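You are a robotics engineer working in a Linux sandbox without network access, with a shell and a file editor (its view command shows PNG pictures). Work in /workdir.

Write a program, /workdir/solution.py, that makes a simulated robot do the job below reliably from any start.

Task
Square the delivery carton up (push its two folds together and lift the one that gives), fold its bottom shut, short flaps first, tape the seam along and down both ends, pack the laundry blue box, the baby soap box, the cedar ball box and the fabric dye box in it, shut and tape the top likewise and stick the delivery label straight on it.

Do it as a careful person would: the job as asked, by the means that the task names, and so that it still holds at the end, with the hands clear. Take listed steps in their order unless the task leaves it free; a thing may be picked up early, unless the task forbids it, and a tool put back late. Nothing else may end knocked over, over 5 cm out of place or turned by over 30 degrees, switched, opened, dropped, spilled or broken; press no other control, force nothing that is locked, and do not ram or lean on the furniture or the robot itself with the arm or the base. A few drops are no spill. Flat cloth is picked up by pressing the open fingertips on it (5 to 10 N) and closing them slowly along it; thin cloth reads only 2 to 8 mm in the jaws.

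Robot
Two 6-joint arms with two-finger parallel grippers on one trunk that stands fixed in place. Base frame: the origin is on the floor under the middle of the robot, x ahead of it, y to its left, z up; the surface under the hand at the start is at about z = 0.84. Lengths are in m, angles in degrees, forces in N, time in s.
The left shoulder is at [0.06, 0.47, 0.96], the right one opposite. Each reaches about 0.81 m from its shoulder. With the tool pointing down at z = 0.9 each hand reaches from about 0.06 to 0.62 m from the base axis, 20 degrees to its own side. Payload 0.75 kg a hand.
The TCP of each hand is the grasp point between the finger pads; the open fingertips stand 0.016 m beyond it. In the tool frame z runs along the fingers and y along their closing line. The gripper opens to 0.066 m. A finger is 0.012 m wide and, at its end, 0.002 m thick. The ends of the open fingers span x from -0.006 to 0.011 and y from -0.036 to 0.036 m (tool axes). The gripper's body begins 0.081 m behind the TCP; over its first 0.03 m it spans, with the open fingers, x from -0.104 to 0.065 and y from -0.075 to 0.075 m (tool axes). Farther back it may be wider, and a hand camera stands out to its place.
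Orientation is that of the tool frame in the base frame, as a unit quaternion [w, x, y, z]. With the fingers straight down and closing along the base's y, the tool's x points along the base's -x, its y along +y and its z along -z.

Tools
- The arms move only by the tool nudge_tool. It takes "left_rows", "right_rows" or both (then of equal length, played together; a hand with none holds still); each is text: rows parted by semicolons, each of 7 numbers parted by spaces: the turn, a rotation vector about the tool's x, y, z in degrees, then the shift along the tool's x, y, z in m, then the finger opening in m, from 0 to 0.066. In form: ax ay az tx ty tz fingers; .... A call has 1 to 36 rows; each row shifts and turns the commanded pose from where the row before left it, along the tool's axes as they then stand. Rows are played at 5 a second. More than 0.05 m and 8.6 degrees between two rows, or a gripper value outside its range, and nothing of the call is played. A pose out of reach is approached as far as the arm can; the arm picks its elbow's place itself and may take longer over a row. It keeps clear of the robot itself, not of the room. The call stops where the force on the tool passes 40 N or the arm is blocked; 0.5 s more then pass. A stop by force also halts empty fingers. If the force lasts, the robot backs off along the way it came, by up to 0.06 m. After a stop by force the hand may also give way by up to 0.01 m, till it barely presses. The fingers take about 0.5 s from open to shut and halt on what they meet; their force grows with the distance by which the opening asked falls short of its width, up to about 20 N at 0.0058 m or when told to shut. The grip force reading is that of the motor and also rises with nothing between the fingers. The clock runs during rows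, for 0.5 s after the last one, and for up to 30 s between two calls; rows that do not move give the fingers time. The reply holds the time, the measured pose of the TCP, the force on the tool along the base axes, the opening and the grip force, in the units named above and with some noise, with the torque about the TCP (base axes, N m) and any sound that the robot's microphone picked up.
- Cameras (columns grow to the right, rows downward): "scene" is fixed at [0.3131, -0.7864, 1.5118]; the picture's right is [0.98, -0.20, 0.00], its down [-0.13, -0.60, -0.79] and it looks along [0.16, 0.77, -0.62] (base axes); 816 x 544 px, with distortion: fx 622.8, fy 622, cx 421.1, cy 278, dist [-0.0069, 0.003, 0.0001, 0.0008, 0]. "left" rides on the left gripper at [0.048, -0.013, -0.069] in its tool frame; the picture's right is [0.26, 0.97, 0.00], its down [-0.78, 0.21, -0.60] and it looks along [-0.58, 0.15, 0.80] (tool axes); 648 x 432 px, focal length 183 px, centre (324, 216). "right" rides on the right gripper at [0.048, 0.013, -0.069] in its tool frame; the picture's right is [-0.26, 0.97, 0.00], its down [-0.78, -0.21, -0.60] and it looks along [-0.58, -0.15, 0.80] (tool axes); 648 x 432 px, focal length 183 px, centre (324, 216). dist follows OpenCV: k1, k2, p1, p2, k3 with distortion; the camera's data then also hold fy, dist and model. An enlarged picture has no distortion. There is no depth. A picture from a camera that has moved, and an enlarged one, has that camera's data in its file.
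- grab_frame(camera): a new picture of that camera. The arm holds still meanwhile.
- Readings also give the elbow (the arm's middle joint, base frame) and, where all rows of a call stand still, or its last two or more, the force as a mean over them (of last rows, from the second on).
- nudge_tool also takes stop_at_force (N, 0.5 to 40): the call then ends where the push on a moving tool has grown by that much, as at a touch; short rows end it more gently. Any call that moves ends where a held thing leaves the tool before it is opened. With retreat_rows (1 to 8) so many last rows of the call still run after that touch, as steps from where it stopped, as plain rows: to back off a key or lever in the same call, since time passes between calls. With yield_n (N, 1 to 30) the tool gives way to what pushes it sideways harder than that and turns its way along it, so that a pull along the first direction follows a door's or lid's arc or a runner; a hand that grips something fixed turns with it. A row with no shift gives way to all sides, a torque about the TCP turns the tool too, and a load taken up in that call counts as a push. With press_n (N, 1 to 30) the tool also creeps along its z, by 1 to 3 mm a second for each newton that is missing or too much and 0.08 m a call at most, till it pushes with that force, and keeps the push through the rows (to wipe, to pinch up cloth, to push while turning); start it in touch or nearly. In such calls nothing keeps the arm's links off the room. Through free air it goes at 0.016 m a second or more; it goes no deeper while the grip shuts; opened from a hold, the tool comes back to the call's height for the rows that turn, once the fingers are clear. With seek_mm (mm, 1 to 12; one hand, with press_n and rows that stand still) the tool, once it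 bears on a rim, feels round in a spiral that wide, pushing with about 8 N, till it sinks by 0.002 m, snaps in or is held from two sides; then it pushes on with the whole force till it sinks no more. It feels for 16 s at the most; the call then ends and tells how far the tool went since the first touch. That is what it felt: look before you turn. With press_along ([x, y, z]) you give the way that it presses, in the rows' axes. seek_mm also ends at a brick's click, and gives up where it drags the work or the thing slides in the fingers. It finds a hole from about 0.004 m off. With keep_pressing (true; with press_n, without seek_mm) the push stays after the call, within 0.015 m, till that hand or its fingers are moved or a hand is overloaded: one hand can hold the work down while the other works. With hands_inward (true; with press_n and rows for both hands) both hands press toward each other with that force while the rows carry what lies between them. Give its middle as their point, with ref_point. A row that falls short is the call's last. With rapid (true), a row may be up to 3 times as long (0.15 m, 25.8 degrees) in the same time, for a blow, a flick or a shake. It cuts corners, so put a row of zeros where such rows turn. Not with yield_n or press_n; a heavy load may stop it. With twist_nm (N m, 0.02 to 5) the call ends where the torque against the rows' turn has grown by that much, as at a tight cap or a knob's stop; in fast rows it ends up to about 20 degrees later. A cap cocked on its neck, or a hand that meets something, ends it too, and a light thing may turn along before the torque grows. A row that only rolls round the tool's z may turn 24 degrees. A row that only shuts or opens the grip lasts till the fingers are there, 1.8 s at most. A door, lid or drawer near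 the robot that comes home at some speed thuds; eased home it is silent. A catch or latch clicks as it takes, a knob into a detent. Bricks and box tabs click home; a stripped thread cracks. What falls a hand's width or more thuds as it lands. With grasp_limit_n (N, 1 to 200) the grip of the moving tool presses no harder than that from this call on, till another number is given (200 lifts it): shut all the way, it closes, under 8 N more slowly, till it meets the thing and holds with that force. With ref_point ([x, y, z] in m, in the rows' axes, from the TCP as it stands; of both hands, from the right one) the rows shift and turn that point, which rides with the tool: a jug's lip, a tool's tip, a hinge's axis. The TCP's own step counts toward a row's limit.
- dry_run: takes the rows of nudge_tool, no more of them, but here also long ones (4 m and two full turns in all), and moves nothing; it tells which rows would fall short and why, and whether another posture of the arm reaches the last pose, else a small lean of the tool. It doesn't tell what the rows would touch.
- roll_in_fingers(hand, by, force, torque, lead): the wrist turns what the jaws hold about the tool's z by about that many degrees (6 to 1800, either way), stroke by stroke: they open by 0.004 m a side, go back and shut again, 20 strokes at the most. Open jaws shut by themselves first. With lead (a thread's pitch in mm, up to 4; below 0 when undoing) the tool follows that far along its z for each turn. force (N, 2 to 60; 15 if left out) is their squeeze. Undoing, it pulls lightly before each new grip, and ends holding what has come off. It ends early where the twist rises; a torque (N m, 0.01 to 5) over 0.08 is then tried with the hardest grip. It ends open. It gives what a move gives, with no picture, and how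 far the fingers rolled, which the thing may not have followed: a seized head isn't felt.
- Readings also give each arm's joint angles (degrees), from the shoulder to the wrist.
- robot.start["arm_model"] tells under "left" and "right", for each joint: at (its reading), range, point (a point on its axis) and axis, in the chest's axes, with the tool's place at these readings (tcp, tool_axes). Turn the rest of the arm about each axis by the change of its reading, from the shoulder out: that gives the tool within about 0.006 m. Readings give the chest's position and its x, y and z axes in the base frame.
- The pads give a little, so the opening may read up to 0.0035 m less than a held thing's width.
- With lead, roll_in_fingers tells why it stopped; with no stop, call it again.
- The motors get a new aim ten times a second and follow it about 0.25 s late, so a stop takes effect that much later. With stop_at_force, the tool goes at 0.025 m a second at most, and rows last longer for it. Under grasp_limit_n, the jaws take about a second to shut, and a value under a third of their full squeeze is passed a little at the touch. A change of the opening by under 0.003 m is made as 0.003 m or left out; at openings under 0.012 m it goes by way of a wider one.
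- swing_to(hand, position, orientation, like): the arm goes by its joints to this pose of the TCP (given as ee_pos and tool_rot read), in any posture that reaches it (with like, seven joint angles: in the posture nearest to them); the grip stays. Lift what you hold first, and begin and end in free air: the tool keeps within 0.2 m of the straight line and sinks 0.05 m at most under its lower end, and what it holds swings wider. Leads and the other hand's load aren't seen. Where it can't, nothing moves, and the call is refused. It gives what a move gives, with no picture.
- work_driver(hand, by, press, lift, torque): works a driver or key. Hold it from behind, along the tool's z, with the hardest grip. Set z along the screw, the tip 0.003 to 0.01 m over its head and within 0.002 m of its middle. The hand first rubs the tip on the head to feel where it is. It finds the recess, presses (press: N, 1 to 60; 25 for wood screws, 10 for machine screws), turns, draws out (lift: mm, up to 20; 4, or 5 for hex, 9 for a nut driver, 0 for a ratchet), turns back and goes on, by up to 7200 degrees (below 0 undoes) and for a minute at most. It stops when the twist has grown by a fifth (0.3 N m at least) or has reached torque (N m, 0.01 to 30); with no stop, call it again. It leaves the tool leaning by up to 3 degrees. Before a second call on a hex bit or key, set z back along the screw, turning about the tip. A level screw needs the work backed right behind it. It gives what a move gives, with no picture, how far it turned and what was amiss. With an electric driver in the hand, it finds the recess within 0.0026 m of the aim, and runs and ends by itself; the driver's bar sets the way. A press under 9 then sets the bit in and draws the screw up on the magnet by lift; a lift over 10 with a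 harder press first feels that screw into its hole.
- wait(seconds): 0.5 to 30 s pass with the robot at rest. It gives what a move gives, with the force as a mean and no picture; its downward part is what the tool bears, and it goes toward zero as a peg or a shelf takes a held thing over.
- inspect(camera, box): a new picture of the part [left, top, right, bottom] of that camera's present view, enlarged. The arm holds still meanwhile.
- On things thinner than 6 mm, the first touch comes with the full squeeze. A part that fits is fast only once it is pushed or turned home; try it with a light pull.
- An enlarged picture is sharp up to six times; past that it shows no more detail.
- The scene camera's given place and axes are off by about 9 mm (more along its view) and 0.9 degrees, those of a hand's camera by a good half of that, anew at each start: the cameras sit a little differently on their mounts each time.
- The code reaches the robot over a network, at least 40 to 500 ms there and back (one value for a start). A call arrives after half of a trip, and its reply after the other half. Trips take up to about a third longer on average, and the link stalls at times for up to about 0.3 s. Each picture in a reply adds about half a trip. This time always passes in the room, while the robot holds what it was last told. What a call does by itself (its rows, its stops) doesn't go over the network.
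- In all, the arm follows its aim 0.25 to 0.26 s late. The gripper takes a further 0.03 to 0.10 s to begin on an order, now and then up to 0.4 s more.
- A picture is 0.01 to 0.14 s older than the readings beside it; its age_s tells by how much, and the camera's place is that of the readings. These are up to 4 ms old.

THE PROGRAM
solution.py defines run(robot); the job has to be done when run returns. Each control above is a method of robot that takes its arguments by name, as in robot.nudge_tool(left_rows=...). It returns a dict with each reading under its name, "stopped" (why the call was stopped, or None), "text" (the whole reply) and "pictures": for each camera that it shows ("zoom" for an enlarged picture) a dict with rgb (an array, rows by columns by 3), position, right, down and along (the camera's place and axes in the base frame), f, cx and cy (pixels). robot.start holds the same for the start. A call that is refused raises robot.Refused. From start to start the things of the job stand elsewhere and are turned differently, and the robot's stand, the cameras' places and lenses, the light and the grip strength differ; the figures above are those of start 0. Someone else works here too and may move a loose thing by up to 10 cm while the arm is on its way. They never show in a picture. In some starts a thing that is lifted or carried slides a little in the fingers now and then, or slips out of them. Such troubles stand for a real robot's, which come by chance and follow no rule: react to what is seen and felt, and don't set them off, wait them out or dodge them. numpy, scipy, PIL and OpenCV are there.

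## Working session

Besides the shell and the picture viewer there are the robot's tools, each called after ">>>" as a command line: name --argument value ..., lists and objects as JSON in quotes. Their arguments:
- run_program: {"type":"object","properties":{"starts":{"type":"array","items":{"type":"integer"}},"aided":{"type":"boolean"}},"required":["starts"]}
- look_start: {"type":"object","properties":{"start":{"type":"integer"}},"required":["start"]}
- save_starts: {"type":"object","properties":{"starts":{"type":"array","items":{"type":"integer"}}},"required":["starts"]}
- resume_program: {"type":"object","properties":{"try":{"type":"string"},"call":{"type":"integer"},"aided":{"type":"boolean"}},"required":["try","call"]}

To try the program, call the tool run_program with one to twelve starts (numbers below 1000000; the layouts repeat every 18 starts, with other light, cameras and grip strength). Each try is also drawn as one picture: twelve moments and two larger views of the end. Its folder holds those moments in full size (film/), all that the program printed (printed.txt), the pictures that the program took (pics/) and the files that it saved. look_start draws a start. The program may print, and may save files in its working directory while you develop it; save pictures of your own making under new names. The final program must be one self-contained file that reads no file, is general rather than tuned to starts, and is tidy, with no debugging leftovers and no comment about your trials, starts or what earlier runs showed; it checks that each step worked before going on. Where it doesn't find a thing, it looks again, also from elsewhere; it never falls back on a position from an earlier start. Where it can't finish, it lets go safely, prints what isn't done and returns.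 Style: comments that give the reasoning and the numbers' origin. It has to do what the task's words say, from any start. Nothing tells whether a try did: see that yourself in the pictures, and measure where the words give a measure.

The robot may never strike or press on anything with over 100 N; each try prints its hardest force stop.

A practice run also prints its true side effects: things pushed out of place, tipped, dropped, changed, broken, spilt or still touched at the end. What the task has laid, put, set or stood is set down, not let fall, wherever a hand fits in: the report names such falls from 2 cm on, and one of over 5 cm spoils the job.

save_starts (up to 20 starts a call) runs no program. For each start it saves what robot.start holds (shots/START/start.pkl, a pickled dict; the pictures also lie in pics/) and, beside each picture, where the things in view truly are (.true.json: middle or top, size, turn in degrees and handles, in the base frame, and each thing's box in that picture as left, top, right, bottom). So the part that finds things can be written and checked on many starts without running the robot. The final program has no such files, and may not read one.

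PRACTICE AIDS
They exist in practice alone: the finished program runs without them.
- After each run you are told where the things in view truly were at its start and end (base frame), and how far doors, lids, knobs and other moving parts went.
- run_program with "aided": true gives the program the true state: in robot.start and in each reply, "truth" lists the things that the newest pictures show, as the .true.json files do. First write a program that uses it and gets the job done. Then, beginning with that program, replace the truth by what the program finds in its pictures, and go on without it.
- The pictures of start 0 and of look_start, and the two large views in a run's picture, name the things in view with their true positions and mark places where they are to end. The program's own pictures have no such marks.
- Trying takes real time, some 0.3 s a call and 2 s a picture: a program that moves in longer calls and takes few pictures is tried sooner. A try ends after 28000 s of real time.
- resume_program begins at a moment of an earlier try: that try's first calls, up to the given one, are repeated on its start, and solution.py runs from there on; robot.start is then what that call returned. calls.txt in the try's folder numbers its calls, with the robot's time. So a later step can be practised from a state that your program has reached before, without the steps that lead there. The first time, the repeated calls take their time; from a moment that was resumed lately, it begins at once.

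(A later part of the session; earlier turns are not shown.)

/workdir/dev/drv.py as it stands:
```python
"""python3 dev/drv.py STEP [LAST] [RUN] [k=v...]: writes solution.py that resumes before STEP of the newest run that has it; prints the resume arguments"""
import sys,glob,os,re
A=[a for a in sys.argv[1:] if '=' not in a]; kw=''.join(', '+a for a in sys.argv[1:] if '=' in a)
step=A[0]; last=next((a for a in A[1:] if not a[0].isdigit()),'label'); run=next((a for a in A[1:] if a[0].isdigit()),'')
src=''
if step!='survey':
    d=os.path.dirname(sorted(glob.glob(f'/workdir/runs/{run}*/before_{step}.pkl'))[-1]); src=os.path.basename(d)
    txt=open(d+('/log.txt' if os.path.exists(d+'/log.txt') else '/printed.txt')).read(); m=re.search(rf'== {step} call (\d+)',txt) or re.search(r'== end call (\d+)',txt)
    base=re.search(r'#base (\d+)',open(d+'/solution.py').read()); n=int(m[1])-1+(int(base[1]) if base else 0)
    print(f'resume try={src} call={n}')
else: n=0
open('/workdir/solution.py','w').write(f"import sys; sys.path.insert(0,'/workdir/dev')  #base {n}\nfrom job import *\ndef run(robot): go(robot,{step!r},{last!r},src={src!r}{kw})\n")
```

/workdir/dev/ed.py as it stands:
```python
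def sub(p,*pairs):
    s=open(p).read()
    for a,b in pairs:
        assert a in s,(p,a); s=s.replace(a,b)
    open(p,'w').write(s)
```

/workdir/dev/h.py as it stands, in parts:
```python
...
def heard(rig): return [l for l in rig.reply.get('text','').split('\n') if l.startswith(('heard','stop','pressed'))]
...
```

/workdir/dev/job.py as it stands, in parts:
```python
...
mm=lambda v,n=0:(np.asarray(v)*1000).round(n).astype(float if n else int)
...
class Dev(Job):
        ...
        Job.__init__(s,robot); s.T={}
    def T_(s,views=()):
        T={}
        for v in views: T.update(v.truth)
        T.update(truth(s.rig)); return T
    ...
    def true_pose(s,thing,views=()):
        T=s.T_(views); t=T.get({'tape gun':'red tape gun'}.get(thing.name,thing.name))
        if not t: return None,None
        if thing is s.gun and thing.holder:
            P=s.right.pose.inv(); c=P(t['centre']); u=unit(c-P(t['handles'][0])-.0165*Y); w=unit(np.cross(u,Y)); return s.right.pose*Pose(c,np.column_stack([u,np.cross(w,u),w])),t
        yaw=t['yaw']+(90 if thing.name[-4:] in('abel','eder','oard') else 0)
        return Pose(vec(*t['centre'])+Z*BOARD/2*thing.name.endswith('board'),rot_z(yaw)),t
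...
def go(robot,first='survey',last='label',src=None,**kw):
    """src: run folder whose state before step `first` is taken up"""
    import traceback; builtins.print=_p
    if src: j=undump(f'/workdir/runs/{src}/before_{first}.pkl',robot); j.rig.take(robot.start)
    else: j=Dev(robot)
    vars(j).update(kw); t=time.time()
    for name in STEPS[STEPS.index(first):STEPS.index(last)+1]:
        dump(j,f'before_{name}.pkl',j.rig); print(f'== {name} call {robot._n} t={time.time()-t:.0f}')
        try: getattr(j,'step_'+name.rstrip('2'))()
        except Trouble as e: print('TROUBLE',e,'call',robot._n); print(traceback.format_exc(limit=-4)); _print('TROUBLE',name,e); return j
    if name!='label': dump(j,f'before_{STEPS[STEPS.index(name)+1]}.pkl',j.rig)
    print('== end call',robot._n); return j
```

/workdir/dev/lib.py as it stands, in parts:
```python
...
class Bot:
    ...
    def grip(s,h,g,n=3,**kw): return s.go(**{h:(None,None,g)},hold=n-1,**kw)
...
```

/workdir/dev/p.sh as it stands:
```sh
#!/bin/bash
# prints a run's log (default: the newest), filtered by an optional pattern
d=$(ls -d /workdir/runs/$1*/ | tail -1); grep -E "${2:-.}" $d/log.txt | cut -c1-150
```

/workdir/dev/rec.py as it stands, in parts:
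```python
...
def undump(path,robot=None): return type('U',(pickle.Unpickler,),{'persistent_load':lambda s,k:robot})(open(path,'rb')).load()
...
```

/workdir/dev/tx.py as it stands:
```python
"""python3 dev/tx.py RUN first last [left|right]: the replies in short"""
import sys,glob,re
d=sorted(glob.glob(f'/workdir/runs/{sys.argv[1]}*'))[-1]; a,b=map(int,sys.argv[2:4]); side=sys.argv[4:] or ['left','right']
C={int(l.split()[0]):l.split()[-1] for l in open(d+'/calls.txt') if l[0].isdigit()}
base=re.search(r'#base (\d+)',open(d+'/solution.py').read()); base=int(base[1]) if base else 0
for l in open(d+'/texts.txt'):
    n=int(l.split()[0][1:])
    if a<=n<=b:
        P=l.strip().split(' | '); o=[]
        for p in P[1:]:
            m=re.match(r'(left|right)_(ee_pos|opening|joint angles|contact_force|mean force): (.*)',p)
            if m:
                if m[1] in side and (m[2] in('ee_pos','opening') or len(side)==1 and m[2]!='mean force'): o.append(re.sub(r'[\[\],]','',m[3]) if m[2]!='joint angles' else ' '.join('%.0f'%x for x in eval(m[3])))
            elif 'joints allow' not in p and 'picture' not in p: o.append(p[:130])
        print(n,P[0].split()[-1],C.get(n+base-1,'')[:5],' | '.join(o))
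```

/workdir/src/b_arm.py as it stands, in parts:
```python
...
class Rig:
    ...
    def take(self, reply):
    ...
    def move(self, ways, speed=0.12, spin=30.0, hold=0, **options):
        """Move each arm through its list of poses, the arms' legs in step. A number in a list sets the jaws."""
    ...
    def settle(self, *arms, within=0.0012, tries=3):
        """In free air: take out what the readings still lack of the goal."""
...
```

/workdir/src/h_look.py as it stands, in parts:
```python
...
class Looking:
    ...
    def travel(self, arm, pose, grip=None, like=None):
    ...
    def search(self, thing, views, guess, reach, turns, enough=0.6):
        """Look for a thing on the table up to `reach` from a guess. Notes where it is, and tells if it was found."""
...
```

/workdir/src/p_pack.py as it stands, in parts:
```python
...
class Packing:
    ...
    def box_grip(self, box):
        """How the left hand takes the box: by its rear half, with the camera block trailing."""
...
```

View /tmp/m.png

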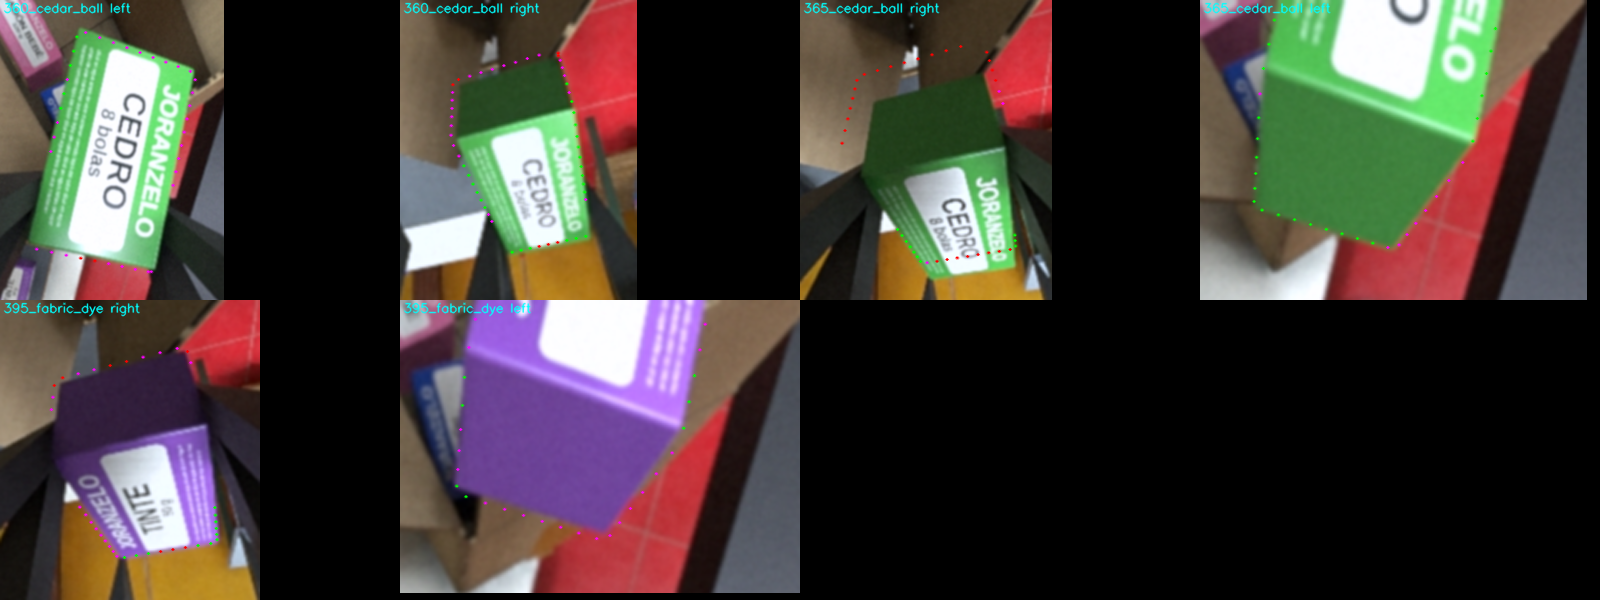

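```bash
cd /workdir; for r in 103_start2 103_start3 103_start5 103_start14; do echo $r; python3 - $r <<'E'
import sys,re
r=sys.argv[1]
L=open(f'/workdir/runs/{r}/log.txt').read()
a=int(re.search(r'== pack call (\d+)',L)[1]); b=int(re.search(r'== short2 call (\d+)',L)[1])
o=[];last=None
for l in open(f'/workdir/runs/{r}/texts.txt'):
    n=int(l.split()[0][1:]); m=re.findall(r'_opening: ([\d.]+)',l)
    if a<=n<=b and len(m)==2:
        v=tuple('%.1f'%(float(x)*1000) if float(x)<.064 else '-' for x in m)
        if last is None or any((x=='-')!=(y=='-') or x!='-' and abs(float(x)-float(y))>.4 for x,y in zip(v,last)): o.append('%d:%s/%s'%(n,*v)); last=v
print(' '.join(o))
E
done; grep -E "^#(361|362|363) " runs/103_start2/texts.txt | cut -c1-700; grep -h -o "heard: .*" runs/103_*/texts.txt | cut -c1-40 | sort | uniq -c
```

```text
103_start2
289:-/- 293:41.2/- 304:41.2/41.2 305:-/41.2 313:-/50.4 321:45.4/50.1 326:45.4/- 331:45.4/45.4 332:-/45.4 340:-/54.3 349:42.0/54.3 357:42.0/- 362:38.9/38.9 363:-/39.2 366:-/0.0 372:-/49.8 373:-/51.5 378:38.9/51.5 386:38.9/- 392:38.9/38.9 393:-/38.9 400:-/47.9 405:-/-
103_start3
292:-/- 295:41.2/- 303:41.2/41.2 304:-/41.2 313:-/50.4 319:45.2/50.4 324:45.2/- 333:45.2/45.2 334:-/45.2 345:-/54.4 353:42.0/54.4 359:42.0/- 369:40.8/40.8 370:-/40.8 378:-/52.0 387:39.2/52.0 394:39.2/- 404:39.2/39.2 405:-/39.2 416:-/48.0 421:-/-
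103_start5
297:-/- 301:41.3/- 311:41.3/41.3 312:-/41.3 323:-/50.0 330:45.5/50.0 335:45.5/- 342:45.5/45.1 343:-/45.1 351:-/54.2 362:42.0/54.2 367:42.0/- 376:40.3/40.3 377:-/40.3 388:-/52.5 395:38.8/52.5 400:38.8/- 409:38.8/38.8 410:-/38.8 419:-/47.9 424:-/-
103_start14
296:-/- 299:41.2/- 310:41.2/41.2 311:-/41.2 319:-/50.2 328:45.4/50.2 336:45.4/- 341:45.4/45.3 342:-/45.3 354:-/54.3 361:42.1/54.3 365:42.1/- 373:40.9/40.9 374:-/41.2 383:-/52.2 389:39.0/52.2 394:39.0/- 399:39.0/39.0 400:-/39.0 408:-/48.0 413:-/-
#361 t: 717.5 | left_ee_pos: [0.3514, 0.0267, 1.0488] | left_contact_force: [0.8, -0.1, 7.6] | left_opening: 0.042 | left_joint angles: [50.7, 20.0, 0.0, 68.9, 17.0, 70.8, 139.7] | right_ee_pos: [0.3504, -0.0386, 1.0871] | right_contact_force: [-9.1, -12.5, -6.7] | right_opening: 0.0661 | right_joint angles: [49.0, 16.9, 0.0, 67.0, 19.3, 74.1, -40.6] | right joints allow a turn about the tool's z of: [210.0, -130.0]
#362 t: 720.9 | left_ee_pos: [0.3518, 0.0269, 1.0485] | left_contact_force: [4.2, -2.5, 8.5] | left_mean force: [2.72, -1.87, 7.7] | left_opening: 0.0389 | left_joint angles: [50.7, 20.0, 0.0, 68.9, 17.0, 70.7, 139.8] | right_ee_pos: [0.3503, -0.0255, 1.0596] | right_contact_force: [-1.5, -3.0, 4.8] | right_mean force: [-1.41, -3.51, 4.87] | right_opening: 0.0389 | right_joint angles: [50.1, 19.1, 0.0, 68.9, 19.3, 70.4, -40.8] | right joints allow a turn about the tool's z of: [210.0, -130.0]
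#363 t: 723.1 | left_ee_pos: [0.3498, 0.0957, 1.0583] | left_contact_force: [11.1, -11.3, 2.7] | left_opening: 0.0658 | left_joint angles: [44.8, 9.5, 0.0, 81.9, 19.0, 70.7, 132.7] | right_ee_pos: [0.35, -0.0251, 1.0597] | right_contact_force: [-1.6, -2.2, 5.3] | right_opening: 0.0392 | right_joint angles: [50.1, 19.1, 0.0, 68.9, 19.4, 70.4, -40.8] | left joints allow a turn about the tool's z of: [300.0, -40.0]
     80 heard: rip
      7 heard: rip, rip
      8 heard: snap
      2 heard: snap, rip
      1 heard: thud | stopped (right hand): the 
```

```bash
cd /workdir; sed -n 362,368p runs/103_start2/calls.txt; cat > solution.py <<'E'
import sys; sys.path.insert(0,'/workdir/dev')
from job import *
def run(robot):
    j,V,thing,pose,P=undump('/workdir/runs/103_start2/looks/365_cedar_ball_box_held.pkl',robot)
    rig=j.rig; rig.take(robot.start); r=j.right
    def rep(tag):
        P,t=j.true_pose(thing); I=r.pose.inv()
        print(tag,robot._n,rig.reply.get('t'),mm(r.pose.p),'in hand',P and mm(I(P.p),1),t and t['tilt'],r.opening,heard(rig))
    print(mm(thing.in_hand.p,1)); rep('start')
    rig.take(robot.wait(seconds=3)); rep('wait')
    a=r.goal
    for k in range(1,11):
        try: rig.move({r:a+vec(-.04,-.035,.093)*k/10})
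        except Trouble as e: print(e); rep('x'); break
        rep(k)
E
```

```text
362 728.5 s swing_to
363 730.0 s swing_to
364 732.0 s swing_to
365 733.8 s nudge_tool
366 735.8 s nudge_tool
367 737.9 s nudge_tool
368 740.4 s nudge_tool
```

>>> resume_program --try "103_start2" --call 364 --aided true

```text
start 2: the program ran to its end; ended at 746 s after 11 calls; force stops 0; side effects: pc cedar broken; pc cedar was dropped, not set down; cedar ball box was let fall 24 cm into its place; picture: runs/104_start2/film.png
truly, at the start (base frame, m): laundry blue box middle [0.489, 0.25, 0.869], turned -90.0 degrees; delivery carton inside top [0.45, -0.065, 0.918], turned -90.0 degrees; baby soap box middle [0.489, 0.14, 0.868], turned -90.0 degrees; cedar ball box middle [0.404, 0.25, 0.87], turned -90.0 degrees; fabric dye box middle [0.404, 0.14, 0.867], turned -90.0 degrees; delivery label middle [0.614, 0.195, 0.926], turned -90.0 degrees; delivery carton front bottom flap middle [0.406, -0.065, 0.842], turned to 0.0 degrees (shut 90.0, open 0.0); delivery carton left bottom flap middle [0.41, -0.03, 0.848], turned to 0.0 degrees (shut 90.0, open 0.0); delivery carton back bottom flap middle [0.406, -0.215, 0.851], turned to 0.0 degrees (shut 90.0, open 0.0); delivery carton right bottom flap middle [0.41, -0.25, 0.844], turned to -0.0 degrees (shut 90.0, open 0.0); delivery carton left wall middle [0.495, -0.03, 0.848], turned to 2.0 degrees (shut 90.0, open 0.0); goods board middle [0.534, 0.195, 0.845], turned -90.0 degrees; delivery carton back wall middle [0.495, -0.215, 0.851], turned to 178.0 degrees (shut 90.0, open 0.0); delivery carton right wall middle [0.495, -0.25, 0.844], turned to 2.0 degrees (shut 90.0, open 0.0); delivery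 carton left top flap middle [0.58, -0.03, 0.848], turned to 0.0 degrees (shut 90.0, open 0.0); label feeder middle [0.64, 0.194, 0.888], turned -90.0 degrees
truly, at the end (base frame, m): delivery carton middle [0.334, -0.187, 0.892], turned 135.0 degrees; laundry blue box middle [0.381, -0.074, 0.865], turned -47.0 degrees; delivery carton inside top [0.389, -0.133, 0.848], turned 135.0 degrees; baby soap box middle [0.447, -0.14, 0.864], turned 133.0 degrees; cedar ball box middle [0.378, -0.139, 0.864], turned 137.0 degrees; fabric dye box middle [0.404, 0.14, 0.867], turned -90.0 degrees; delivery label middle [0.614, 0.194, 0.926], turned -90.0 degrees; delivery carton front top flap middle [0.319, -0.203, 0.975], turned to -34.3 degrees (shut 90.0, open 0.0); delivery carton left top flap middle [0.465, -0.209, 0.977], turned to 1.3 degrees (shut 90.0, open 0.0); delivery carton right top flap middle [0.307, -0.052, 0.977], turned to 0.9 degrees (shut 90.0, open 0.0); delivery carton back top flap middle [0.455, -0.057, 0.972], turned to -39.7 degrees (shut 90.0, open 0.0); delivery carton right wall middle [0.307, -0.052, 0.892], turned to 87.5 degrees (shut 90.0, open 0.0); delivery carton back wall middle [0.438, -0.074, 0.892], turned to 92.5 degrees (shut 90.0, open 0.0); delivery carton left wall middle [0.466, -0.209, 0.892], turned to 87.5 degrees (shut 90.0, open 0.0); delivery carton front bottom flap middle [0.361, -0.16, 0.842], turned to 90.0 degrees (shut 90.0, open 0.0); delivery carton left bottom flap middle [0.437, -0.184, 0.845], turned to 89.7 degrees (shut 90.0, open 0.0)
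truly, parts that move: delivery carton front bottom flap turns from 90 (shut) to 0 (open) degrees: 0 at the start, -0.1 to 90.4 on the way, 90 at the end; delivery carton left bottom flap turns from 90 (shut) to 0 (open) degrees: 0 at the start, -0.4 to 151 on the way, 89.7 at the end; delivery carton back bottom flap turns from 90 (shut) to 0 (open) degrees: 0 at the start, 0 to 90.3 on the way, 90 at the end; delivery carton right bottom flap turns from 90 (shut) to 0 (open) degrees: -0 at the start, -0 to 146.2 on the way, 89.7 at the end; delivery carton left wall turns from 90 (shut) to 0 (open) degrees: 2 at the start, 2 to 133.7 on the way, 87.5 at the end; delivery carton back wall turns from 90 (shut) to 0 (open) degrees: 178 at the start, 46.3 to 178 on the way, 92.5 at the end; delivery carton right wall turns from 90 (shut) to 0 (open) degrees: 2 at the start, 2 to 133.7 on the way, 87.5 at the end; delivery carton left top flap turns from 90 (shut) to 0 (open) degrees: 0 at the start, 0 to 1.4 on the way, 1.3 at the end
[-18.   -0.4  29. ]
start 1 729.9 [ 367 -136  988] in hand [ 47.6 -35.1 109.3] 177 0.0 []
wait 2 733.8 [ 367 -136  988] in hand [ 47.7 -34.5 109.5] 177 0.0 []
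1 3 735.0 [ 368 -134 1016] in hand [ 60.8 -38.4 134.6] 177 0.0 []
2 4 736.2 [ 369 -136 1027] in hand [ 64.7 -41.3 144.3] 177 0.0 []
3 5 737.4 [ 369 -139 1035] in hand [ 65.  -45.5 151.9] 177 0.0 []
4 6 738.6 [ 370 -141 1043] in hand [ 65.5 -49.6 159.5] 177 0.0 []
5 7 739.8 [ 370 -144 1054] in hand [ 67.1 -53.7 169.7] 177 0.0 []
6 8 741.0 [ 370 -147 1065] in hand [ 68.3 -58.2 179.7] 177 0.0 []
7 9 742.2 [ 369 -150 1078] in hand [ 70.1 -63.5 191.8] 177 0.0 []
8 10 743.3 [ 369 -154 1092] in hand [ 71.2 -67.2 205.9] 177 0.0 []
9 11 744.6 [ 368 -157 1105] in hand [ 73.9 -71.4 218.6] 177 0.0 []
10 12 745.7 [ 369 -160 1114] in hand [ 74.4 -75.1 227.9] 177 0.0 []
```

```bash
cd /workdir; sed -n 354,362p runs/103_start2/calls.txt; python3 - <<'E'
import sys; sys.path.insert(0,'dev')
from ed import sub
sub('dev/job.py',("print(f'== {name} call {robot._n} t={time.time()-t:.0f}')","print(f'== {name} call {robot._n} t={time.time()-t:.0f} made {robot._n-1-j.refusals(robot)}')"),
("print('== end call',robot._n)","print('== end call',robot._n,'made',robot._n-1-j.refusals(robot))"),
("    def T_(s","    def refusals(s,robot): return open('log.txt').read().count('refused') if os.path.exists('log.txt') else 0\n    def T_(s"))
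sub('dev/drv.py',("m=re.search(rf'== {step} call (\\d+)',txt) or re.search(r'== end call (\\d+)',txt)","m=re.search(rf'== {step} call (\\d+)',txt) or re.search(r'== end call (\\d+)',txt); ref=txt[:m.start()].count('refused')"),("n=int(m[1])-1+","n=int(m[1])-1-ref+"))
sub('dev/tx.py',("C.get(n+base-1,'')[:5]","T.get(P[0].split()[-1],'')"),("base=re.search","T={l.split()[1]:l.split()[0]+l.split()[-1][:2] for l in open(d+'/calls.txt') if l[0].isdigit()}\nbase=re.search"))
E
grep -c refused runs/097_start1/printed.txt runs/096_start1/printed.txt runs/103*/log.txt; python3 dev/tx.py 103_start2 357 366; grep "^#36[04] " runs/103_start2/texts.txt | cut -c1-300
```

```text
354 714.8 s grab_frame
355 715.5 s grab_frame
356 717.5 s nudge_tool
357 720.9 s nudge_tool
358 723.1 s nudge_tool
359 723.6 s grab_frame
360 724.3 s grab_frame
361 726.8 s swing_to
362 728.5 s swing_to
runs/097_start1/printed.txt:3
runs/096_start1/printed.txt:3
runs/103_start0/log.txt:3
runs/103_start14/log.txt:3
runs/103_start2/log.txt:9
runs/103_start3/log.txt:8
runs/103_start4/log.txt:4
runs/103_start5/log.txt:3
357 711.1 352nu 0.3518 0.0271 1.0494 | 0.042 | 0.4092 -0.1265 0.9927 | 0.0661
358 714.2 353sw 0.3517 0.0269 1.0492 | 0.042 | 0.3499 -0.0555 1.1138 | 0.0661
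359 taken  
360 taken  
361 717.5 356nu 0.3514 0.0267 1.0488 | 0.042 | 0.3504 -0.0386 1.0871 | 0.0661
362 720.9 357nu 0.3518 0.0269 1.0485 | 0.0389 | 0.3503 -0.0255 1.0596 | 0.0389
363 723.1 358nu 0.3498 0.0957 1.0583 | 0.0658 | 0.35 -0.0251 1.0597 | 0.0392
364 taken  
365 taken  
366 726.8 361sw 0.3489 0.0974 1.0583 | 0.0658 | 0.3091 -0.0592 1.153 | 0.0 | heard: thud | stopped (right hand): the held thing left the tool; the commanded pose is now the measured one
#360 taken
#364 taken
```

>>> resume_program --try "103_start2" --call 360 --aided true

```text
start 2: the program ran to its end; ended at 739 s after 11 calls; force stops 0; side effects: pc cedar broken; pc cedar is still touched; picture: runs/105_start2/film.png
truly, at the start (base frame, m): laundry blue box middle [0.489, 0.25, 0.869], turned -90.0 degrees; delivery carton inside top [0.45, -0.065, 0.918], turned -90.0 degrees; baby soap box middle [0.489, 0.14, 0.868], turned -90.0 degrees; cedar ball box middle [0.404, 0.25, 0.87], turned -90.0 degrees; fabric dye box middle [0.404, 0.14, 0.867], turned -90.0 degrees; delivery label middle [0.614, 0.195, 0.926], turned -90.0 degrees; delivery carton front bottom flap middle [0.406, -0.065, 0.842], turned to 0.0 degrees (shut 90.0, open 0.0); delivery carton left bottom flap middle [0.41, -0.03, 0.848], turned to 0.0 degrees (shut 90.0, open 0.0); delivery carton back bottom flap middle [0.406, -0.215, 0.851], turned to 0.0 degrees (shut 90.0, open 0.0); delivery carton right bottom flap middle [0.41, -0.25, 0.844], turned to -0.0 degrees (shut 90.0, open 0.0); delivery carton left wall middle [0.495, -0.03, 0.848], turned to 2.0 degrees (shut 90.0, open 0.0); goods board middle [0.534, 0.195, 0.845], turned -90.0 degrees; delivery carton back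 wall middle [0.495, -0.215, 0.851], turned to 178.0 degrees (shut 90.0, open 0.0); delivery carton right wall middle [0.495, -0.25, 0.844], turned to 2.0 degrees (shut 90.0, open 0.0); delivery carton left top flap middle [0.58, -0.03, 0.848], turned to 0.0 degrees (shut 90.0, open 0.0); label feeder middle [0.64, 0.194, 0.888], turned -90.0 degrees
truly, at the end (base frame, m): delivery carton middle [0.335, -0.187, 0.892], turned 135.0 degrees; laundry blue box middle [0.38, -0.075, 0.865], turned -49.0 degrees; delivery carton inside top [0.389, -0.133, 0.848], turned 135.0 degrees; baby soap box middle [0.446, -0.141, 0.864], turned 135.0 degrees; cedar ball box middle [0.312, -0.053, 1.102], turned 88.0 degrees; fabric dye box middle [0.404, 0.14, 0.867], turned -90.0 degrees; delivery label middle [0.614, 0.194, 0.926], turned -90.0 degrees; delivery carton right top flap middle [0.308, -0.052, 0.977], turned to 1.3 degrees (shut 90.0, open 0.0); delivery carton back top flap middle [0.456, -0.057, 0.972], turned to -39.7 degrees (shut 90.0, open 0.0); delivery carton front top flap middle [0.319, -0.202, 0.975], turned to -34.1 degrees (shut 90.0, open 0.0); delivery carton right wall middle [0.307, -0.052, 0.892], turned to 87.5 degrees (shut 90.0, open 0.0); delivery carton back wall middle [0.438, -0.074, 0.892], turned to 92.5 degrees (shut 90.0, open 0.0); delivery carton left top flap middle [0.465, -0.209, 0.977], turned to 1.3 degrees (shut 90.0, open 0.0); delivery carton right bottom flap middle [0.335, -0.077, 0.845], turned to 89.7 degrees (shut 90.0, open 0.0); goods board middle [0.534, 0.195, 0.845], turned -90.0 degrees; delivery carton back bottom flap middle [0.411, -0.101, 0.842], turned to 90.0 degrees (shut 90.0, open 0.0)
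truly, parts that move: delivery carton front bottom flap turns from 90 (shut) to 0 (open) degrees: 0 at the start, -0.1 to 90.4 on the way, 90 at the end; delivery carton left bottom flap turns from 90 (shut) to 0 (open) degrees: 0 at the start, -0.4 to 151 on the way, 89.8 at the end; delivery carton back bottom flap turns from 90 (shut) to 0 (open) degrees: 0 at the start, 0 to 90.3 on the way, 90 at the end; delivery carton right bottom flap turns from 90 (shut) to 0 (open) degrees: -0 at the start, -0 to 146.2 on the way, 89.7 at the end; delivery carton left wall turns from 90 (shut) to 0 (open) degrees: 2 at the start, 2 to 133.7 on the way, 87.5 at the end; delivery carton back wall turns from 90 (shut) to 0 (open) degrees: 178 at the start, 46.3 to 178 on the way, 92.5 at the end; delivery carton right wall turns from 90 (shut) to 0 (open) degrees: 2 at the start, 2 to 133.7 on the way, 87.5 at the end; delivery carton left top flap turns from 90 (shut) to 0 (open) degrees: 0 at the start, 0 to 1.4 on the way, 1.3 at the end
[-18.   -0.4  29. ]
start 1 722.2 [ 350  -30 1055] in hand [-20.7  -1.5  27.7] 11 0.0392 []
wait 2 726.4 [ 350  -29 1055] in hand [-20.4  -1.5  27.7] 11 0.0392 []
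1 3 727.6 [ 346  -34 1066] in hand [-21.   -1.6  27. ] 11 0.0392 []
2 4 728.7 [ 343  -37 1077] in hand [-20.9  -1.7  27.8] 11 0.0392 []
3 5 729.8 [ 339  -40 1086] in hand [-21.   -1.4  28.1] 11 0.0392 []
4 6 731.0 [ 335  -44 1095] in hand [-20.4  -2.   27.5] 11 0.0392 []
5 7 732.8 [ 331  -48 1106] in hand [13.  -2.3 48.1] 50 0.0392 []
6 8 733.9 [ 327  -51 1113] in hand [13.  -2.  48.1] 50 0.0392 []
7 9 735.1 [ 323  -55 1122] in hand [12.9 -1.9 48.2] 50 0.0392 []
8 10 736.4 [ 320  -58 1131] in hand [13.4 -2.4 48.3] 50 0.0392 []
9 11 737.7 [ 315  -62 1141] in hand [13.2 -1.8 48.2] 50 0.0392 []
10 12 738.9 [ 311  -65 1150] in hand [12.4 -2.1 48.6] 50 0.0392 []
```

```bash
cd /workdir
python3 dev/drv.py pack pack 103_start2; cat > solution.py <<'E'
import sys; sys.path.insert(0,'/workdir/dev')
from job import *
def run(robot):
    j=undump('/workdir/runs/103_start2/before_pack.pkl',robot)
    rig=j.rig; rig.take(robot.start); left=j.left
    for box in (j.boxes[2],j.boxes[0]):
        pose,like=j.box_grip(box); j.travel(left,pose+.07*Z,OPEN,like); rig.move({left:pose+.03*Z}); rig.settle(left); rig.move({left:pose},speed=.05)
        o=[]
        for f in (5,8,11,14,17,20,200,5):
            rig.move({left:0.0},hold=6,grasp_limit_n=f); o.append((f,left.opening,rig.reply['left_grip_force']))
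            rig.move({left:0.056},hold=1)
        print(box.name,o)
        rig.move({left:pose+.07*Z})
E
```

```text
resume try=103_start2 call=284
```

>>> resume_program --try "103_start2" --call 284 --aided true

```text
start 2: the program ran to its end; ended at 697 s after 44 calls; force stops 0; side effects: none; picture: runs/106_start2/film.png
truly, at the start (base frame, m): laundry blue box middle [0.489, 0.25, 0.869], turned -90.0 degrees; delivery carton inside top [0.45, -0.065, 0.918], turned -90.0 degrees; baby soap box middle [0.489, 0.14, 0.868], turned -90.0 degrees; cedar ball box middle [0.404, 0.25, 0.87], turned -90.0 degrees; fabric dye box middle [0.404, 0.14, 0.867], turned -90.0 degrees; delivery label middle [0.614, 0.195, 0.926], turned -90.0 degrees; delivery carton front bottom flap middle [0.406, -0.065, 0.842], turned to 0.0 degrees (shut 90.0, open 0.0); delivery carton left bottom flap middle [0.41, -0.03, 0.848], turned to 0.0 degrees (shut 90.0, open 0.0); delivery carton back bottom flap middle [0.406, -0.215, 0.851], turned to 0.0 degrees (shut 90.0, open 0.0); delivery carton right bottom flap middle [0.41, -0.25, 0.844], turned to -0.0 degrees (shut 90.0, open 0.0); delivery carton left wall middle [0.495, -0.03, 0.848], turned to 2.0 degrees (shut 90.0, open 0.0); goods board middle [0.534, 0.195, 0.845], turned -90.0 degrees; delivery carton back wall middle [0.495, -0.215, 0.851], turned to 178.0 degrees (shut 90.0, open 0.0); delivery carton right wall middle [0.495, -0.25, 0.844], turned to 2.0 degrees (shut 90.0, open 0.0); delivery carton left top flap middle [0.58, -0.03, 0.848], turned to 0.0 degrees (shut 90.0, open 0.0); label feeder middle [0.64, 0.194, 0.888], turned -90.0 degrees
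truly, at the end (base frame, m): delivery carton middle [0.335, -0.187, 0.892], turned 135.0 degrees; laundry blue box middle [0.49, 0.249, 0.869], turned -91.0 degrees; delivery carton inside top [0.389, -0.133, 0.848], turned 135.0 degrees; baby soap box middle [0.489, 0.14, 0.868], turned -90.0 degrees; cedar ball box middle [0.403, 0.252, 0.87], turned -91.0 degrees; fabric dye box middle [0.404, 0.14, 0.867], turned -90.0 degrees; delivery label middle [0.614, 0.195, 0.926], turned -90.0 degrees; goods board middle [0.534, 0.195, 0.845], turned -90.0 degrees; delivery carton front top flap middle [0.319, -0.202, 0.975], turned to -34.3 degrees (shut 90.0, open 0.0); label feeder middle [0.64, 0.194, 0.888], turned -90.0 degrees; delivery carton left top flap middle [0.465, -0.209, 0.977], turned to 1.3 degrees (shut 90.0, open 0.0); delivery carton right top flap middle [0.308, -0.052, 0.977], turned to 1.2 degrees (shut 90.0, open 0.0); delivery carton left wall middle [0.466, -0.209, 0.892], turned to 87.5 degrees (shut 90.0, open 0.0); delivery carton right wall middle [0.307, -0.051, 0.892], turned to 87.5 degrees (shut 90.0, open 0.0); delivery carton front bottom flap middle [0.362, -0.16, 0.842], turned to 90.2 degrees (shut 90.0, open 0.0); delivery carton back top flap middle [0.456, -0.057, 0.972], turned to -39.9 degrees (shut 90.0, open 0.0)
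truly, parts that move: delivery carton front bottom flap turns from 90 (shut) to 0 (open) degrees: 0 at the start, -0.1 to 90.4 on the way, 90.2 at the end; delivery carton left bottom flap turns from 90 (shut) to 0 (open) degrees: 0 at the start, -0.4 to 151 on the way, 89.9 at the end; delivery carton back bottom flap turns from 90 (shut) to 0 (open) degrees: 0 at the start, 0 to 90.3 on the way, 90 at the end; delivery carton right bottom flap turns from 90 (shut) to 0 (open) degrees: -0 at the start, -0 to 146.2 on the way, 89.9 at the end; delivery carton left wall turns from 90 (shut) to 0 (open) degrees: 2 at the start, 2 to 133.7 on the way, 87.5 at the end; delivery carton back wall turns from 90 (shut) to 0 (open) degrees: 178 at the start, 46.3 to 178 on the way, 92.5 at the end; delivery carton right wall turns from 90 (shut) to 0 (open) degrees: 2 at the start, 2 to 133.7 on the way, 87.5 at the end; delivery carton left top flap turns from 90 (shut) to 0 (open) degrees: 0 at the start, 0 to 1.4 on the way, 1.3 at the end
pick cedar ball box [np.float64(0.011786963980489883), 50, 0, 0] [-47.  35.  69.  27. 106.  44.] 0.51597956251814
cedar ball box [(5, 0.0434, 6.8), (8, 0.0434, 6.1), (11, 0.0431, 9.0), (14, 0.0431, 12.8), (17, 0.0428, 15.9), (20, 0.0426, 18.3), (200, 0.042, 32.9), (5, 0.0434, 6.4)]
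pick laundry blue box [np.float64(0.013438340261007868), 50, 0, 0] [ -9.  22.  91. -44.  68. -81.] 0.44847584581007977
laundry blue box [(5, 0.0417, 6.9), (8, 0.0417, 9.0), (11, 0.0417, 8.9), (14, 0.0417, 12.8), (17, 0.0417, 16.1), (20, 0.0414, 19.7), (200, 0.0412, 33.3), (5, 0.0417, 5.2)]
```

```bash
cd /workdir; cat > dev/sum.py <<'E'
"""python3 dev/sum.py RUN...: the odd lines of the logs"""
import sys,glob,re
import numpy as np
for a in sys.argv[1:]:
  for d in sorted(glob.glob(f'/workdir/runs/{a}*')):
    L=open(d+'/log.txt').read().split('\n'); step=''; o=[]; steps=[]
    for l in L:
        if l.startswith('=='): step=l.split()[1]; steps.append(step); continue
        nums=lambda s:[abs(float(x)) for x in re.findall(r'-?\d+\.?\d*',s)]
        odd=l.startswith('TROUBLE') or l.startswith('!')
        if ' see ' in l:
            ag=float(re.search(r' (\d\.\d\d)',l)[1]); m=re.search(r'err \[(.*?)\]',l)
            odd=ag<.5 or m and max(nums(m[1]))>(9 if 'gun held' in l else 12 if 'board' in l or 'feeder' in l else 3.5)
            if 'carton' in l and m: odd=odd or max(nums(l[m.end():])[:2])>2.5 or max(nums(l[m.end():])[2:])>6
        if odd: o.append(f'  {step}: {l[:140]}')
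    print(d.split('/')[-1],'->',steps[-1]); print('\n'.join(o))
E
python3 dev/sum.py 103; dev/p.sh 103_start4 | sed -n '/== stand/,$p' | grep -v "^ -\?[0-9]" | head -50
```

```text
103_start0 -> pack
  tape: [192] see gun held 0.47 roller err [-7 -5 -9] piv -0.5 true 1.3 [-68 21 -50]
  pack: TROUBLE a move was stopped: stopped in row 5 (left hand): the held thing left the tool; the commanded pose is now the measured one call 305
103_start14 -> top
  tape: [196] see gun held 0.40 roller err [-7 -2 -3] piv -0.0 true 0.6 [-69 17 -52]
  top: TROUBLE a move was stopped: stopped in row 4 (left hand): the force on the tool passed its limit at 40 N (the readings are from after the st
103_start2 -> end
  survey: [58] see gun 0.83 err [3.9 1.5 -0.1] yaw 1.1
  survey: [58] see feeder 0.44 err [10.1 0.9 0.5] yaw 0.5
  gun: [162] see gun 0.70 err [5.6 0.8 -0.2] yaw 0.9
  tape: [191] see gun held 0.41 roller err [2 -5 -8] piv 0.7 true 1.9 [-71 20 -50]
  pack: [365] see cedar held 0.48 err [-0.9 -5.5 -7.6] yaw 0.8 tilt 11
  pack: [374] see cedar 0.41 err [-2.7 -0.5 -0.5] yaw 0.0
  home: [530] see gun 0.54 err [3.6 0.2 -0.1] yaw 0.7
  home: [538] see gun 0.91 err [3.9 1.4 -0.1] yaw 0.9
  home: [544] see carton 0.88 [387 -121 892] s 133 sh 88 [91 90 83 90] err [0.1 -0.8 -0.7] 0.3 0.3 [1 0 -7 0]
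  label: [581] see carton 0.83 [386 -118 892] s 133 sh 88 [90 90 82 90] err [0.3 -0.5 -0.7] 0.2 0.1 [0 0 -8 0]
103_start3 -> end
  survey: [57] see gun 0.77 err [4.5 0.3 -0.1] yaw 1.3
  gun: [158] see gun 0.79 err [7.4 -0.8 -0.3] yaw 1.0
  gun: [173] see gun 0.65 err [4.4 -0.1 -0. ] yaw 0.8
  tape: [193] see gun held 0.48 roller err [2 -2 -5] piv -1.2 true -0.8 [-69 18 -52]
  gun2: [477] see gun 0.63 err [7.1 -1.2 -0.1] yaw 0.5
  tape2: [502] see gun held 0.44 roller err [-1 -1 -4] piv -0.8 true -0.5 [-66 17 -53]
  home: [553] see gun 0.65 err [4.3 0.2 -0. ] yaw 0.4
103_start4 -> turn
  survey: [57] see feeder 0.43 err [0.7 0.2 0.4] yaw 0.1
  gun: [177] see gun 0.49 err [0.4 0.7 -0.1] yaw 0.6
  tape: [240] see gun held 0.49 roller err [-4 -1 3] piv -0.5 true -1.2 [-72 16 -56]
  turn: TROUBLE the right hand has no free way to [0.543 -0.306 0.954] call 264
103_start5 -> top
  pack: [379] see cedar held 0.53 err [-1.2 -2.8 -5.2] yaw 0.7 tilt 12
  pack: [390] see cedar 0.69 err [-14.5 11.4 -0.5] yaw -0.2
  top: TROUBLE the right hand has no free way to [0.241 -0.221 0.982] call 463
== stand call 89 t=106
 turned n=98 dC [-119 -1 82] ds 30 sh 90 [0 0 0 0] l[0 1 12] op66 r[-1 2 -1] op2
[107] see carton 0.85 [434 -170 966] s 117 sh 91 [1 0 0 2] err [0.8 0.7 0. ] 0.2 -0.4 [1 0 0 2]
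== short call 107 t=124
 short n=113 dC [-2 0 0] ds 1 sh 92 [0 109 0 106] l[0 -1 10] op66 r[-2 2 3] op66
[121] see carton 0.82 [432 -170 966] s 119 sh 91 [1 69 -1 65] err [0.8 0.6 -0.2] -0.2 -0.5 [1 2 -1 -1]
== crease call 121 t=143
 astride n=125 dC [-1 -5 0] ds 1 sh 92 [0 149 0 65] l[-2 2 0] op66 r[1 -1 4] op16
 astride n=131 dC [-5 0 3] ds -2 sh 93 [0 89 0 130] l[-1 2 2] op66 r[0 1 10] op19
[138] see carton 0.77 [437 -174 966] s 118 sh 93 [2 90 -1 81] err [2. 0.2 -0.1] 0.9 0.6 [2 1 -1 -2]
== long call 138 t=173
 long 15 n=148 dC [12 -3 0] ds 6 sh 91 [11 89 14 84] l[13 10 3] op0 r[-2 0 1] op66
 long 45 n=149 dC [9 -3 0] ds 7 sh 90 [35 89 46 86] l[14 10 15] op0 r[-2 2 6] op66
 long 92 n=150 dC [5 -6 0] ds 7 sh 90 [90 90 90 90] l[-1 0 18] op0 r[-1 3 11] op66
[159] see carton 0.82 [447 -177 966] s 126 sh 90 [55 90 52 86] err [1.2 1. -0.3] 0.2 0.1 [2 0 -1 -1]
== gun call 159 t=195
[161] see gun 0.79 err [1.9 0.8 -0.1] yaw 0.5
[175] see gun 0.81 err [2.7 0.1 -0.1] yaw 0.5
[177] see gun 0.49 err [0.4 0.7 -0.1] yaw 0.6
[179] see gun 0.81 err [3. 0.5 -0.1] yaw 0.4
[181] see gun 0.52 err [1. 0.5 -0.2] yaw 0.4
 gun up n=189 dC [-1 -1 0] ds -0 sh 90 [53 89 53 87] l[-3 3 4] op66 r[0 -1 -4] op11
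[195] see gun held 0.67 roller err [-2 0 1] piv -1.1 true -0.8 [-71 16 -56]
== tape call 195 t=222
refused right [38. -9. 68. 0. 121. 38.] [-19. 14. 94. 103. 56. 116.] it found no way there; nothing moved
[205] see gun held 0.53 roller err [-5 -4 -5] piv -1.0 true -0.0 [-71 18 -54]
[240] see gun held 0.49 roller err [-4 -1 3] piv -0.5 true -1.2 [-72 16 -56]
== lay call 242 t=287
refused right [-7. 2. 83. 67. -22. -22.] [-43. -5. 96. -1. 90. -44.] it found no way there; nothing moved
refused right [-7. 2. 83. 67. -22. -22.] [-29. -2. 91. 27. 45. -35.] it found no way there; nothing moved
refused right [-7. 2. 83. 67. -22. -22.] [-20. -1. 88. 43. 18. -30.] it found no way there; nothing moved
[263] see carton 0.86 [449 -177 966] s 126 sh 90 [89 90 89 90] err [1.8 0.9 -0.3] 0.0 0.1 [-2 0 -1 0]
== turn call 263 t=313
TROUBLE the right hand has no free way to [0.543 -0.306 0.954] call 264
Traceback (most recent call last):
 File "/workdir/src/z_job.py", line 63, in step_turn
 self.turn_over(self.work_place(True))
 ~~~~~~~~~~~~~~^^^^^^^^^^^^^^^^^^^^^^^
 File "/workdir/src/o_turn.py", line 29, in turn_over
 self.travel(arm, hand(arm, start, 0, 0.03) + 0.025 * Z, 0.032, like)
 ~~~~~~~~~~~^^^^^^^^^^^^^^^^^^^^^^^^^^^^^^^^^^^^^^^^^^^^^^^^^^^^^^^^^
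 File "/workdir/src/h_look.py", line 26, in travel
 return travel(self.rig, arm, pose, self.blocks(), like, self.held[arm.name])
 File "/workdir/src/d_ways.py", line 77, in travel
 raise Trouble(f'the {arm.name} hand has no free way to {pose.p.round(3)}')
a_geom.Trouble: the right hand has no free way to [0.543 -0.306 0.954]
```

```bash
cd /workdir; dev/p.sh 103_start14 | sed -n '/== short2/,/TROUBLE/p'; python3 dev/tx.py 103_start14 447 460 left; dev/p.sh 103_start5 | sed -n '/== short2/,/TROUBLE/p'; for r in 2 3; do dev/p.sh 103_start$r | sed -n '/== top/,/== gun2/p' | grep -E "wedge|far 90|out|see"; done
```

```text
== short2 call 416 t=450
 short n=422 dC [-1 0 1] ds -0 sh 88 [-39 107 -34 107] l[1 -2 9] op66 r[0 2 5] op12
[431] see carton 0.87 [378 -173 891] s 133 sh 88 [-39 66 -34 65] err [-0.2 0.4 -0.9] 0.1 0.4 [0 1 0 -2]
== top call 431 t=471
 in n=434 dC [0 0 1] ds -0 sh 88 [-39 66 -34 67] l[0 1 6] op66 r[1 0 1] op66
 wedge 0.0210 0.0143 n=436 dC [0 0 1] ds -0 sh 88 [-39 72 -34 75] l[0 1 7] op66 r[1 0 13] op46
 wedge 0.0230 0.0127 n=437 dC [0 0 1] ds -0 sh 88 [-39 73 -34 76] l[0 1 7] op66 r[1 0 14] op45
 wedge 0.0250 0.0118 n=438 dC [0 0 1] ds -1 sh 88 [-39 74 -34 77] l[0 1 7] op66 r[1 0 15] op44
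 wedge 0.0270 0.0099 n=439 dC [0 0 1] ds -0 sh 88 [-39 75 -34 79] l[0 1 7] op66 r[1 0 15] op43
 wedge 0.0290 0.0051 n=440 dC [0 0 1] ds -0 sh 88 [-39 79 -34 82] l[0 1 8] op66 r[1 0 12] op41
 wedge 0.0307 -0.0056 n=441 dC [0 0 1] ds -0 sh 88 [-39 87 -34 90] l[0 1 8] op66 r[1 0 3] op39
 wedge 0.0289 -0.0047 n=442 dC [0 0 1] ds -0 sh 88 [-39 86 -34 90] l[0 1 8] op66 r[0 0 2] op39
 wedge 0.0273 0.0040 n=443 dC [0 0 1] ds -0 sh 88 [-39 80 -34 84] l[0 1 8] op66 r[1 0 9] op41
 far -20 n=449 dC [1 1 1] ds -0 sh 88 [-11 68 -34 72] l[5 3 -3] op0 r[3 1 24] op49
 far 10 n=450 dC [1 1 1] ds -0 sh 88 [2 68 -34 72] l[23 14 1] op0 r[3 1 24] op49
 far 45 n=451 dC [2 0 1] ds -0 sh 89 [8 67 -34 72] l[42 23 17] op0 r[3 0 25] op50
 far 90 n=452 dC [3 -1 1] ds -1 sh 90 [8 67 -34 73] l[62 31 32] op0 r[3 0 24] op49
TROUBLE a move was stopped: stopped in row 4 (left hand): the force on the tool passed its limit at 40 N (the readings are from after the stop); the c
447 664.3 443nu 0.4609 -0.0324 0.9696 | -8.2 7.0 3.1 | 0.0 | 44 32 0 89 -66 -29 56
448 665.0 444nu 0.463 -0.0307 0.9699 | 4.1 -6.1 -5.1 | 0.0 | 43 32 0 89 -67 -29 56
449 667.9 445nu 0.4261 -0.0634 1.0056 | 2.8 1.7 -8.9 | 0.0 | 49 29 0 87 -72 -24 64
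450 669.9 446nu 0.4145 -0.0773 1.0094 | -2.3 22.8 2.5 | 0.0 | 52 29 0 86 -71 -19 65
451 671.9 447nu 0.4144 -0.0865 1.0042 | 2.6 28.5 10.8 | 0.0 | 53 30 0 82 -91 -14 86
452 674.3 448nu 0.4249 -0.0897 0.9748 | 2.2 33.2 16.4 | 0.0 | 54 34 0 77 -134 -14 131
453 675.8 449nu 0.4298 -0.0864 0.9753 | 0.4 2.7 1.7 | 0.0 | 54 34 0 77 -134 -14 132 | stops so far: 1, the hardest at 40 N | stopped in row 4 (left hand): the force on the tool passed its limit at 40 N (the readings are from after the stop); the commanded
== short2 call 427 t=475
 short n=433 dC [-1 0 1] ds -1 sh 88 [-40 106 -34 107] l[2 -1 7] op66 r[0 3 6] op12
[442] see carton 0.87 [338 -119 892] s 136 sh 89 [-38 67 -35 65] err [0.4 0.2 -0.7] 0.1 0.4 [2 2 -1 -1]
== top call 442 t=498
 in n=445 dC [0 0 1] ds -0 sh 88 [-40 65 -34 66] l[1 0 4] op66 r[0 0 -2] op66
 wedge 0.0210 0.0139 n=447 dC [0 0 1] ds -0 sh 88 [-40 74 -34 75] l[1 0 4] op66 r[2 1 13] op46
 wedge 0.0230 0.0122 n=448 dC [0 0 1] ds -0 sh 88 [-40 75 -34 76] l[1 0 5] op66 r[2 1 13] op46
 wedge 0.0250 0.0105 n=449 dC [0 0 1] ds -0 sh 88 [-40 76 -34 78] l[1 0 5] op66 r[2 1 13] op44
 wedge 0.0270 0.0096 n=450 dC [0 0 1] ds -0 sh 88 [-40 77 -34 78] l[1 0 5] op66 r[2 1 15] op44
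 wedge 0.0290 0.0075 n=451 dC [0 0 1] ds -0 sh 88 [-40 79 -34 80] l[1 0 6] op66 r[2 1 14] op43
 wedge 0.0310 -0.0005 n=452 dC [0 0 1] ds -0 sh 88 [-40 85 -34 86] l[1 1 6] op66 r[2 1 8] op41
 far -20 n=457 dC [0 0 1] ds -0 sh 88 [-16 88 -34 89] l[4 2 -3] op0 r[1 1 4] op40
 far 10 n=458 dC [-1 0 1] ds 0 sh 88 [13 89 -34 90] l[7 4 2] op0 r[1 1 3] op40
 far 45 n=459 dC [-1 0 1] ds 0 sh 88 [45 89 -34 90] l[9 3 9] op0 r[1 0 3] op40
 far 90 n=460 dC [-1 0 1] ds 0 sh 88 [90 90 -34 91] l[3 -1 15] op0 r[1 1 2] op40
 out n=462 dC [-1 0 1] ds 0 sh 88 [90 90 -34 90] l[4 -5 39] op0 r[-1 0 -1] op30
TROUBLE the right hand has no free way to [0.241 -0.221 0.982] call 463
 wedge 0.0210 0.0131 n=428 dC [-1 0 1] ds -0 sh 87 [-40 76 -34 77] l[0 1 7] op66 r[1 0 12] op46
 wedge 0.0230 0.0124 n=429 dC [-1 0 1] ds -0 sh 87 [-40 77 -34 78] l[0 1 7] op66 r[1 0 13] op46
 wedge 0.0250 0.0110 n=430 dC [-1 0 1] ds -0 sh 87 [-40 78 -34 79] l[0 1 8] op66 r[2 0 14] op45
 wedge 0.0270 0.0084 n=431 dC [-1 0 1] ds -0 sh 88 [-40 80 -34 81] l[0 1 8] op66 r[2 0 13] op44
 wedge 0.0290 -0.0017 n=432 dC [0 1 1] ds -0 sh 88 [-40 88 -34 89] l[0 1 8] op66 r[1 0 5] op42
 far 90 n=440 dC [-2 0 1] ds 1 sh 88 [90 93 -34 95] l[2 -2 16] op0 r[0 -1 -2] op42
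 out n=442 dC [-2 0 1] ds 1 sh 88 [90 90 -34 90] l[4 -6 42] op0 r[0 0 1] op30
[461] see carton 0.87 [387 -124 892] s 132 sh 88 [54 90 50 90] err [0. -1. -0.7] 0.4 0.6 [1 1 -2 1]
 wedge 0.0210 0.0125 n=444 dC [-1 0 0] ds 0 sh 88 [-40 77 -36 80] l[0 0 5] op66 r[2 0 12] op46
 wedge 0.0230 0.0095 n=445 dC [-1 0 0] ds 0 sh 88 [-40 80 -36 83] l[0 0 5] op66 r[2 0 11] op45
 wedge 0.0250 0.0023 n=446 dC [-1 0 0] ds 0 sh 88 [-40 85 -36 88] l[0 0 6] op66 r[1 0 5] op43
 far 90 n=454 dC [-1 0 0] ds 0 sh 88 [90 90 -36 93] l[1 -2 15] op0 r[0 0 -1] op43
 out n=456 dC [-1 0 0] ds 0 sh 88 [90 90 -36 90] l[0 -7 38] op0 r[1 1 0] op30
[475] see carton 0.89 [337 -100 892] s 136 sh 88 [54 90 50 90] err [0.7 0. 0. ] 0.1 0.1 [1 2 -2 2]
```

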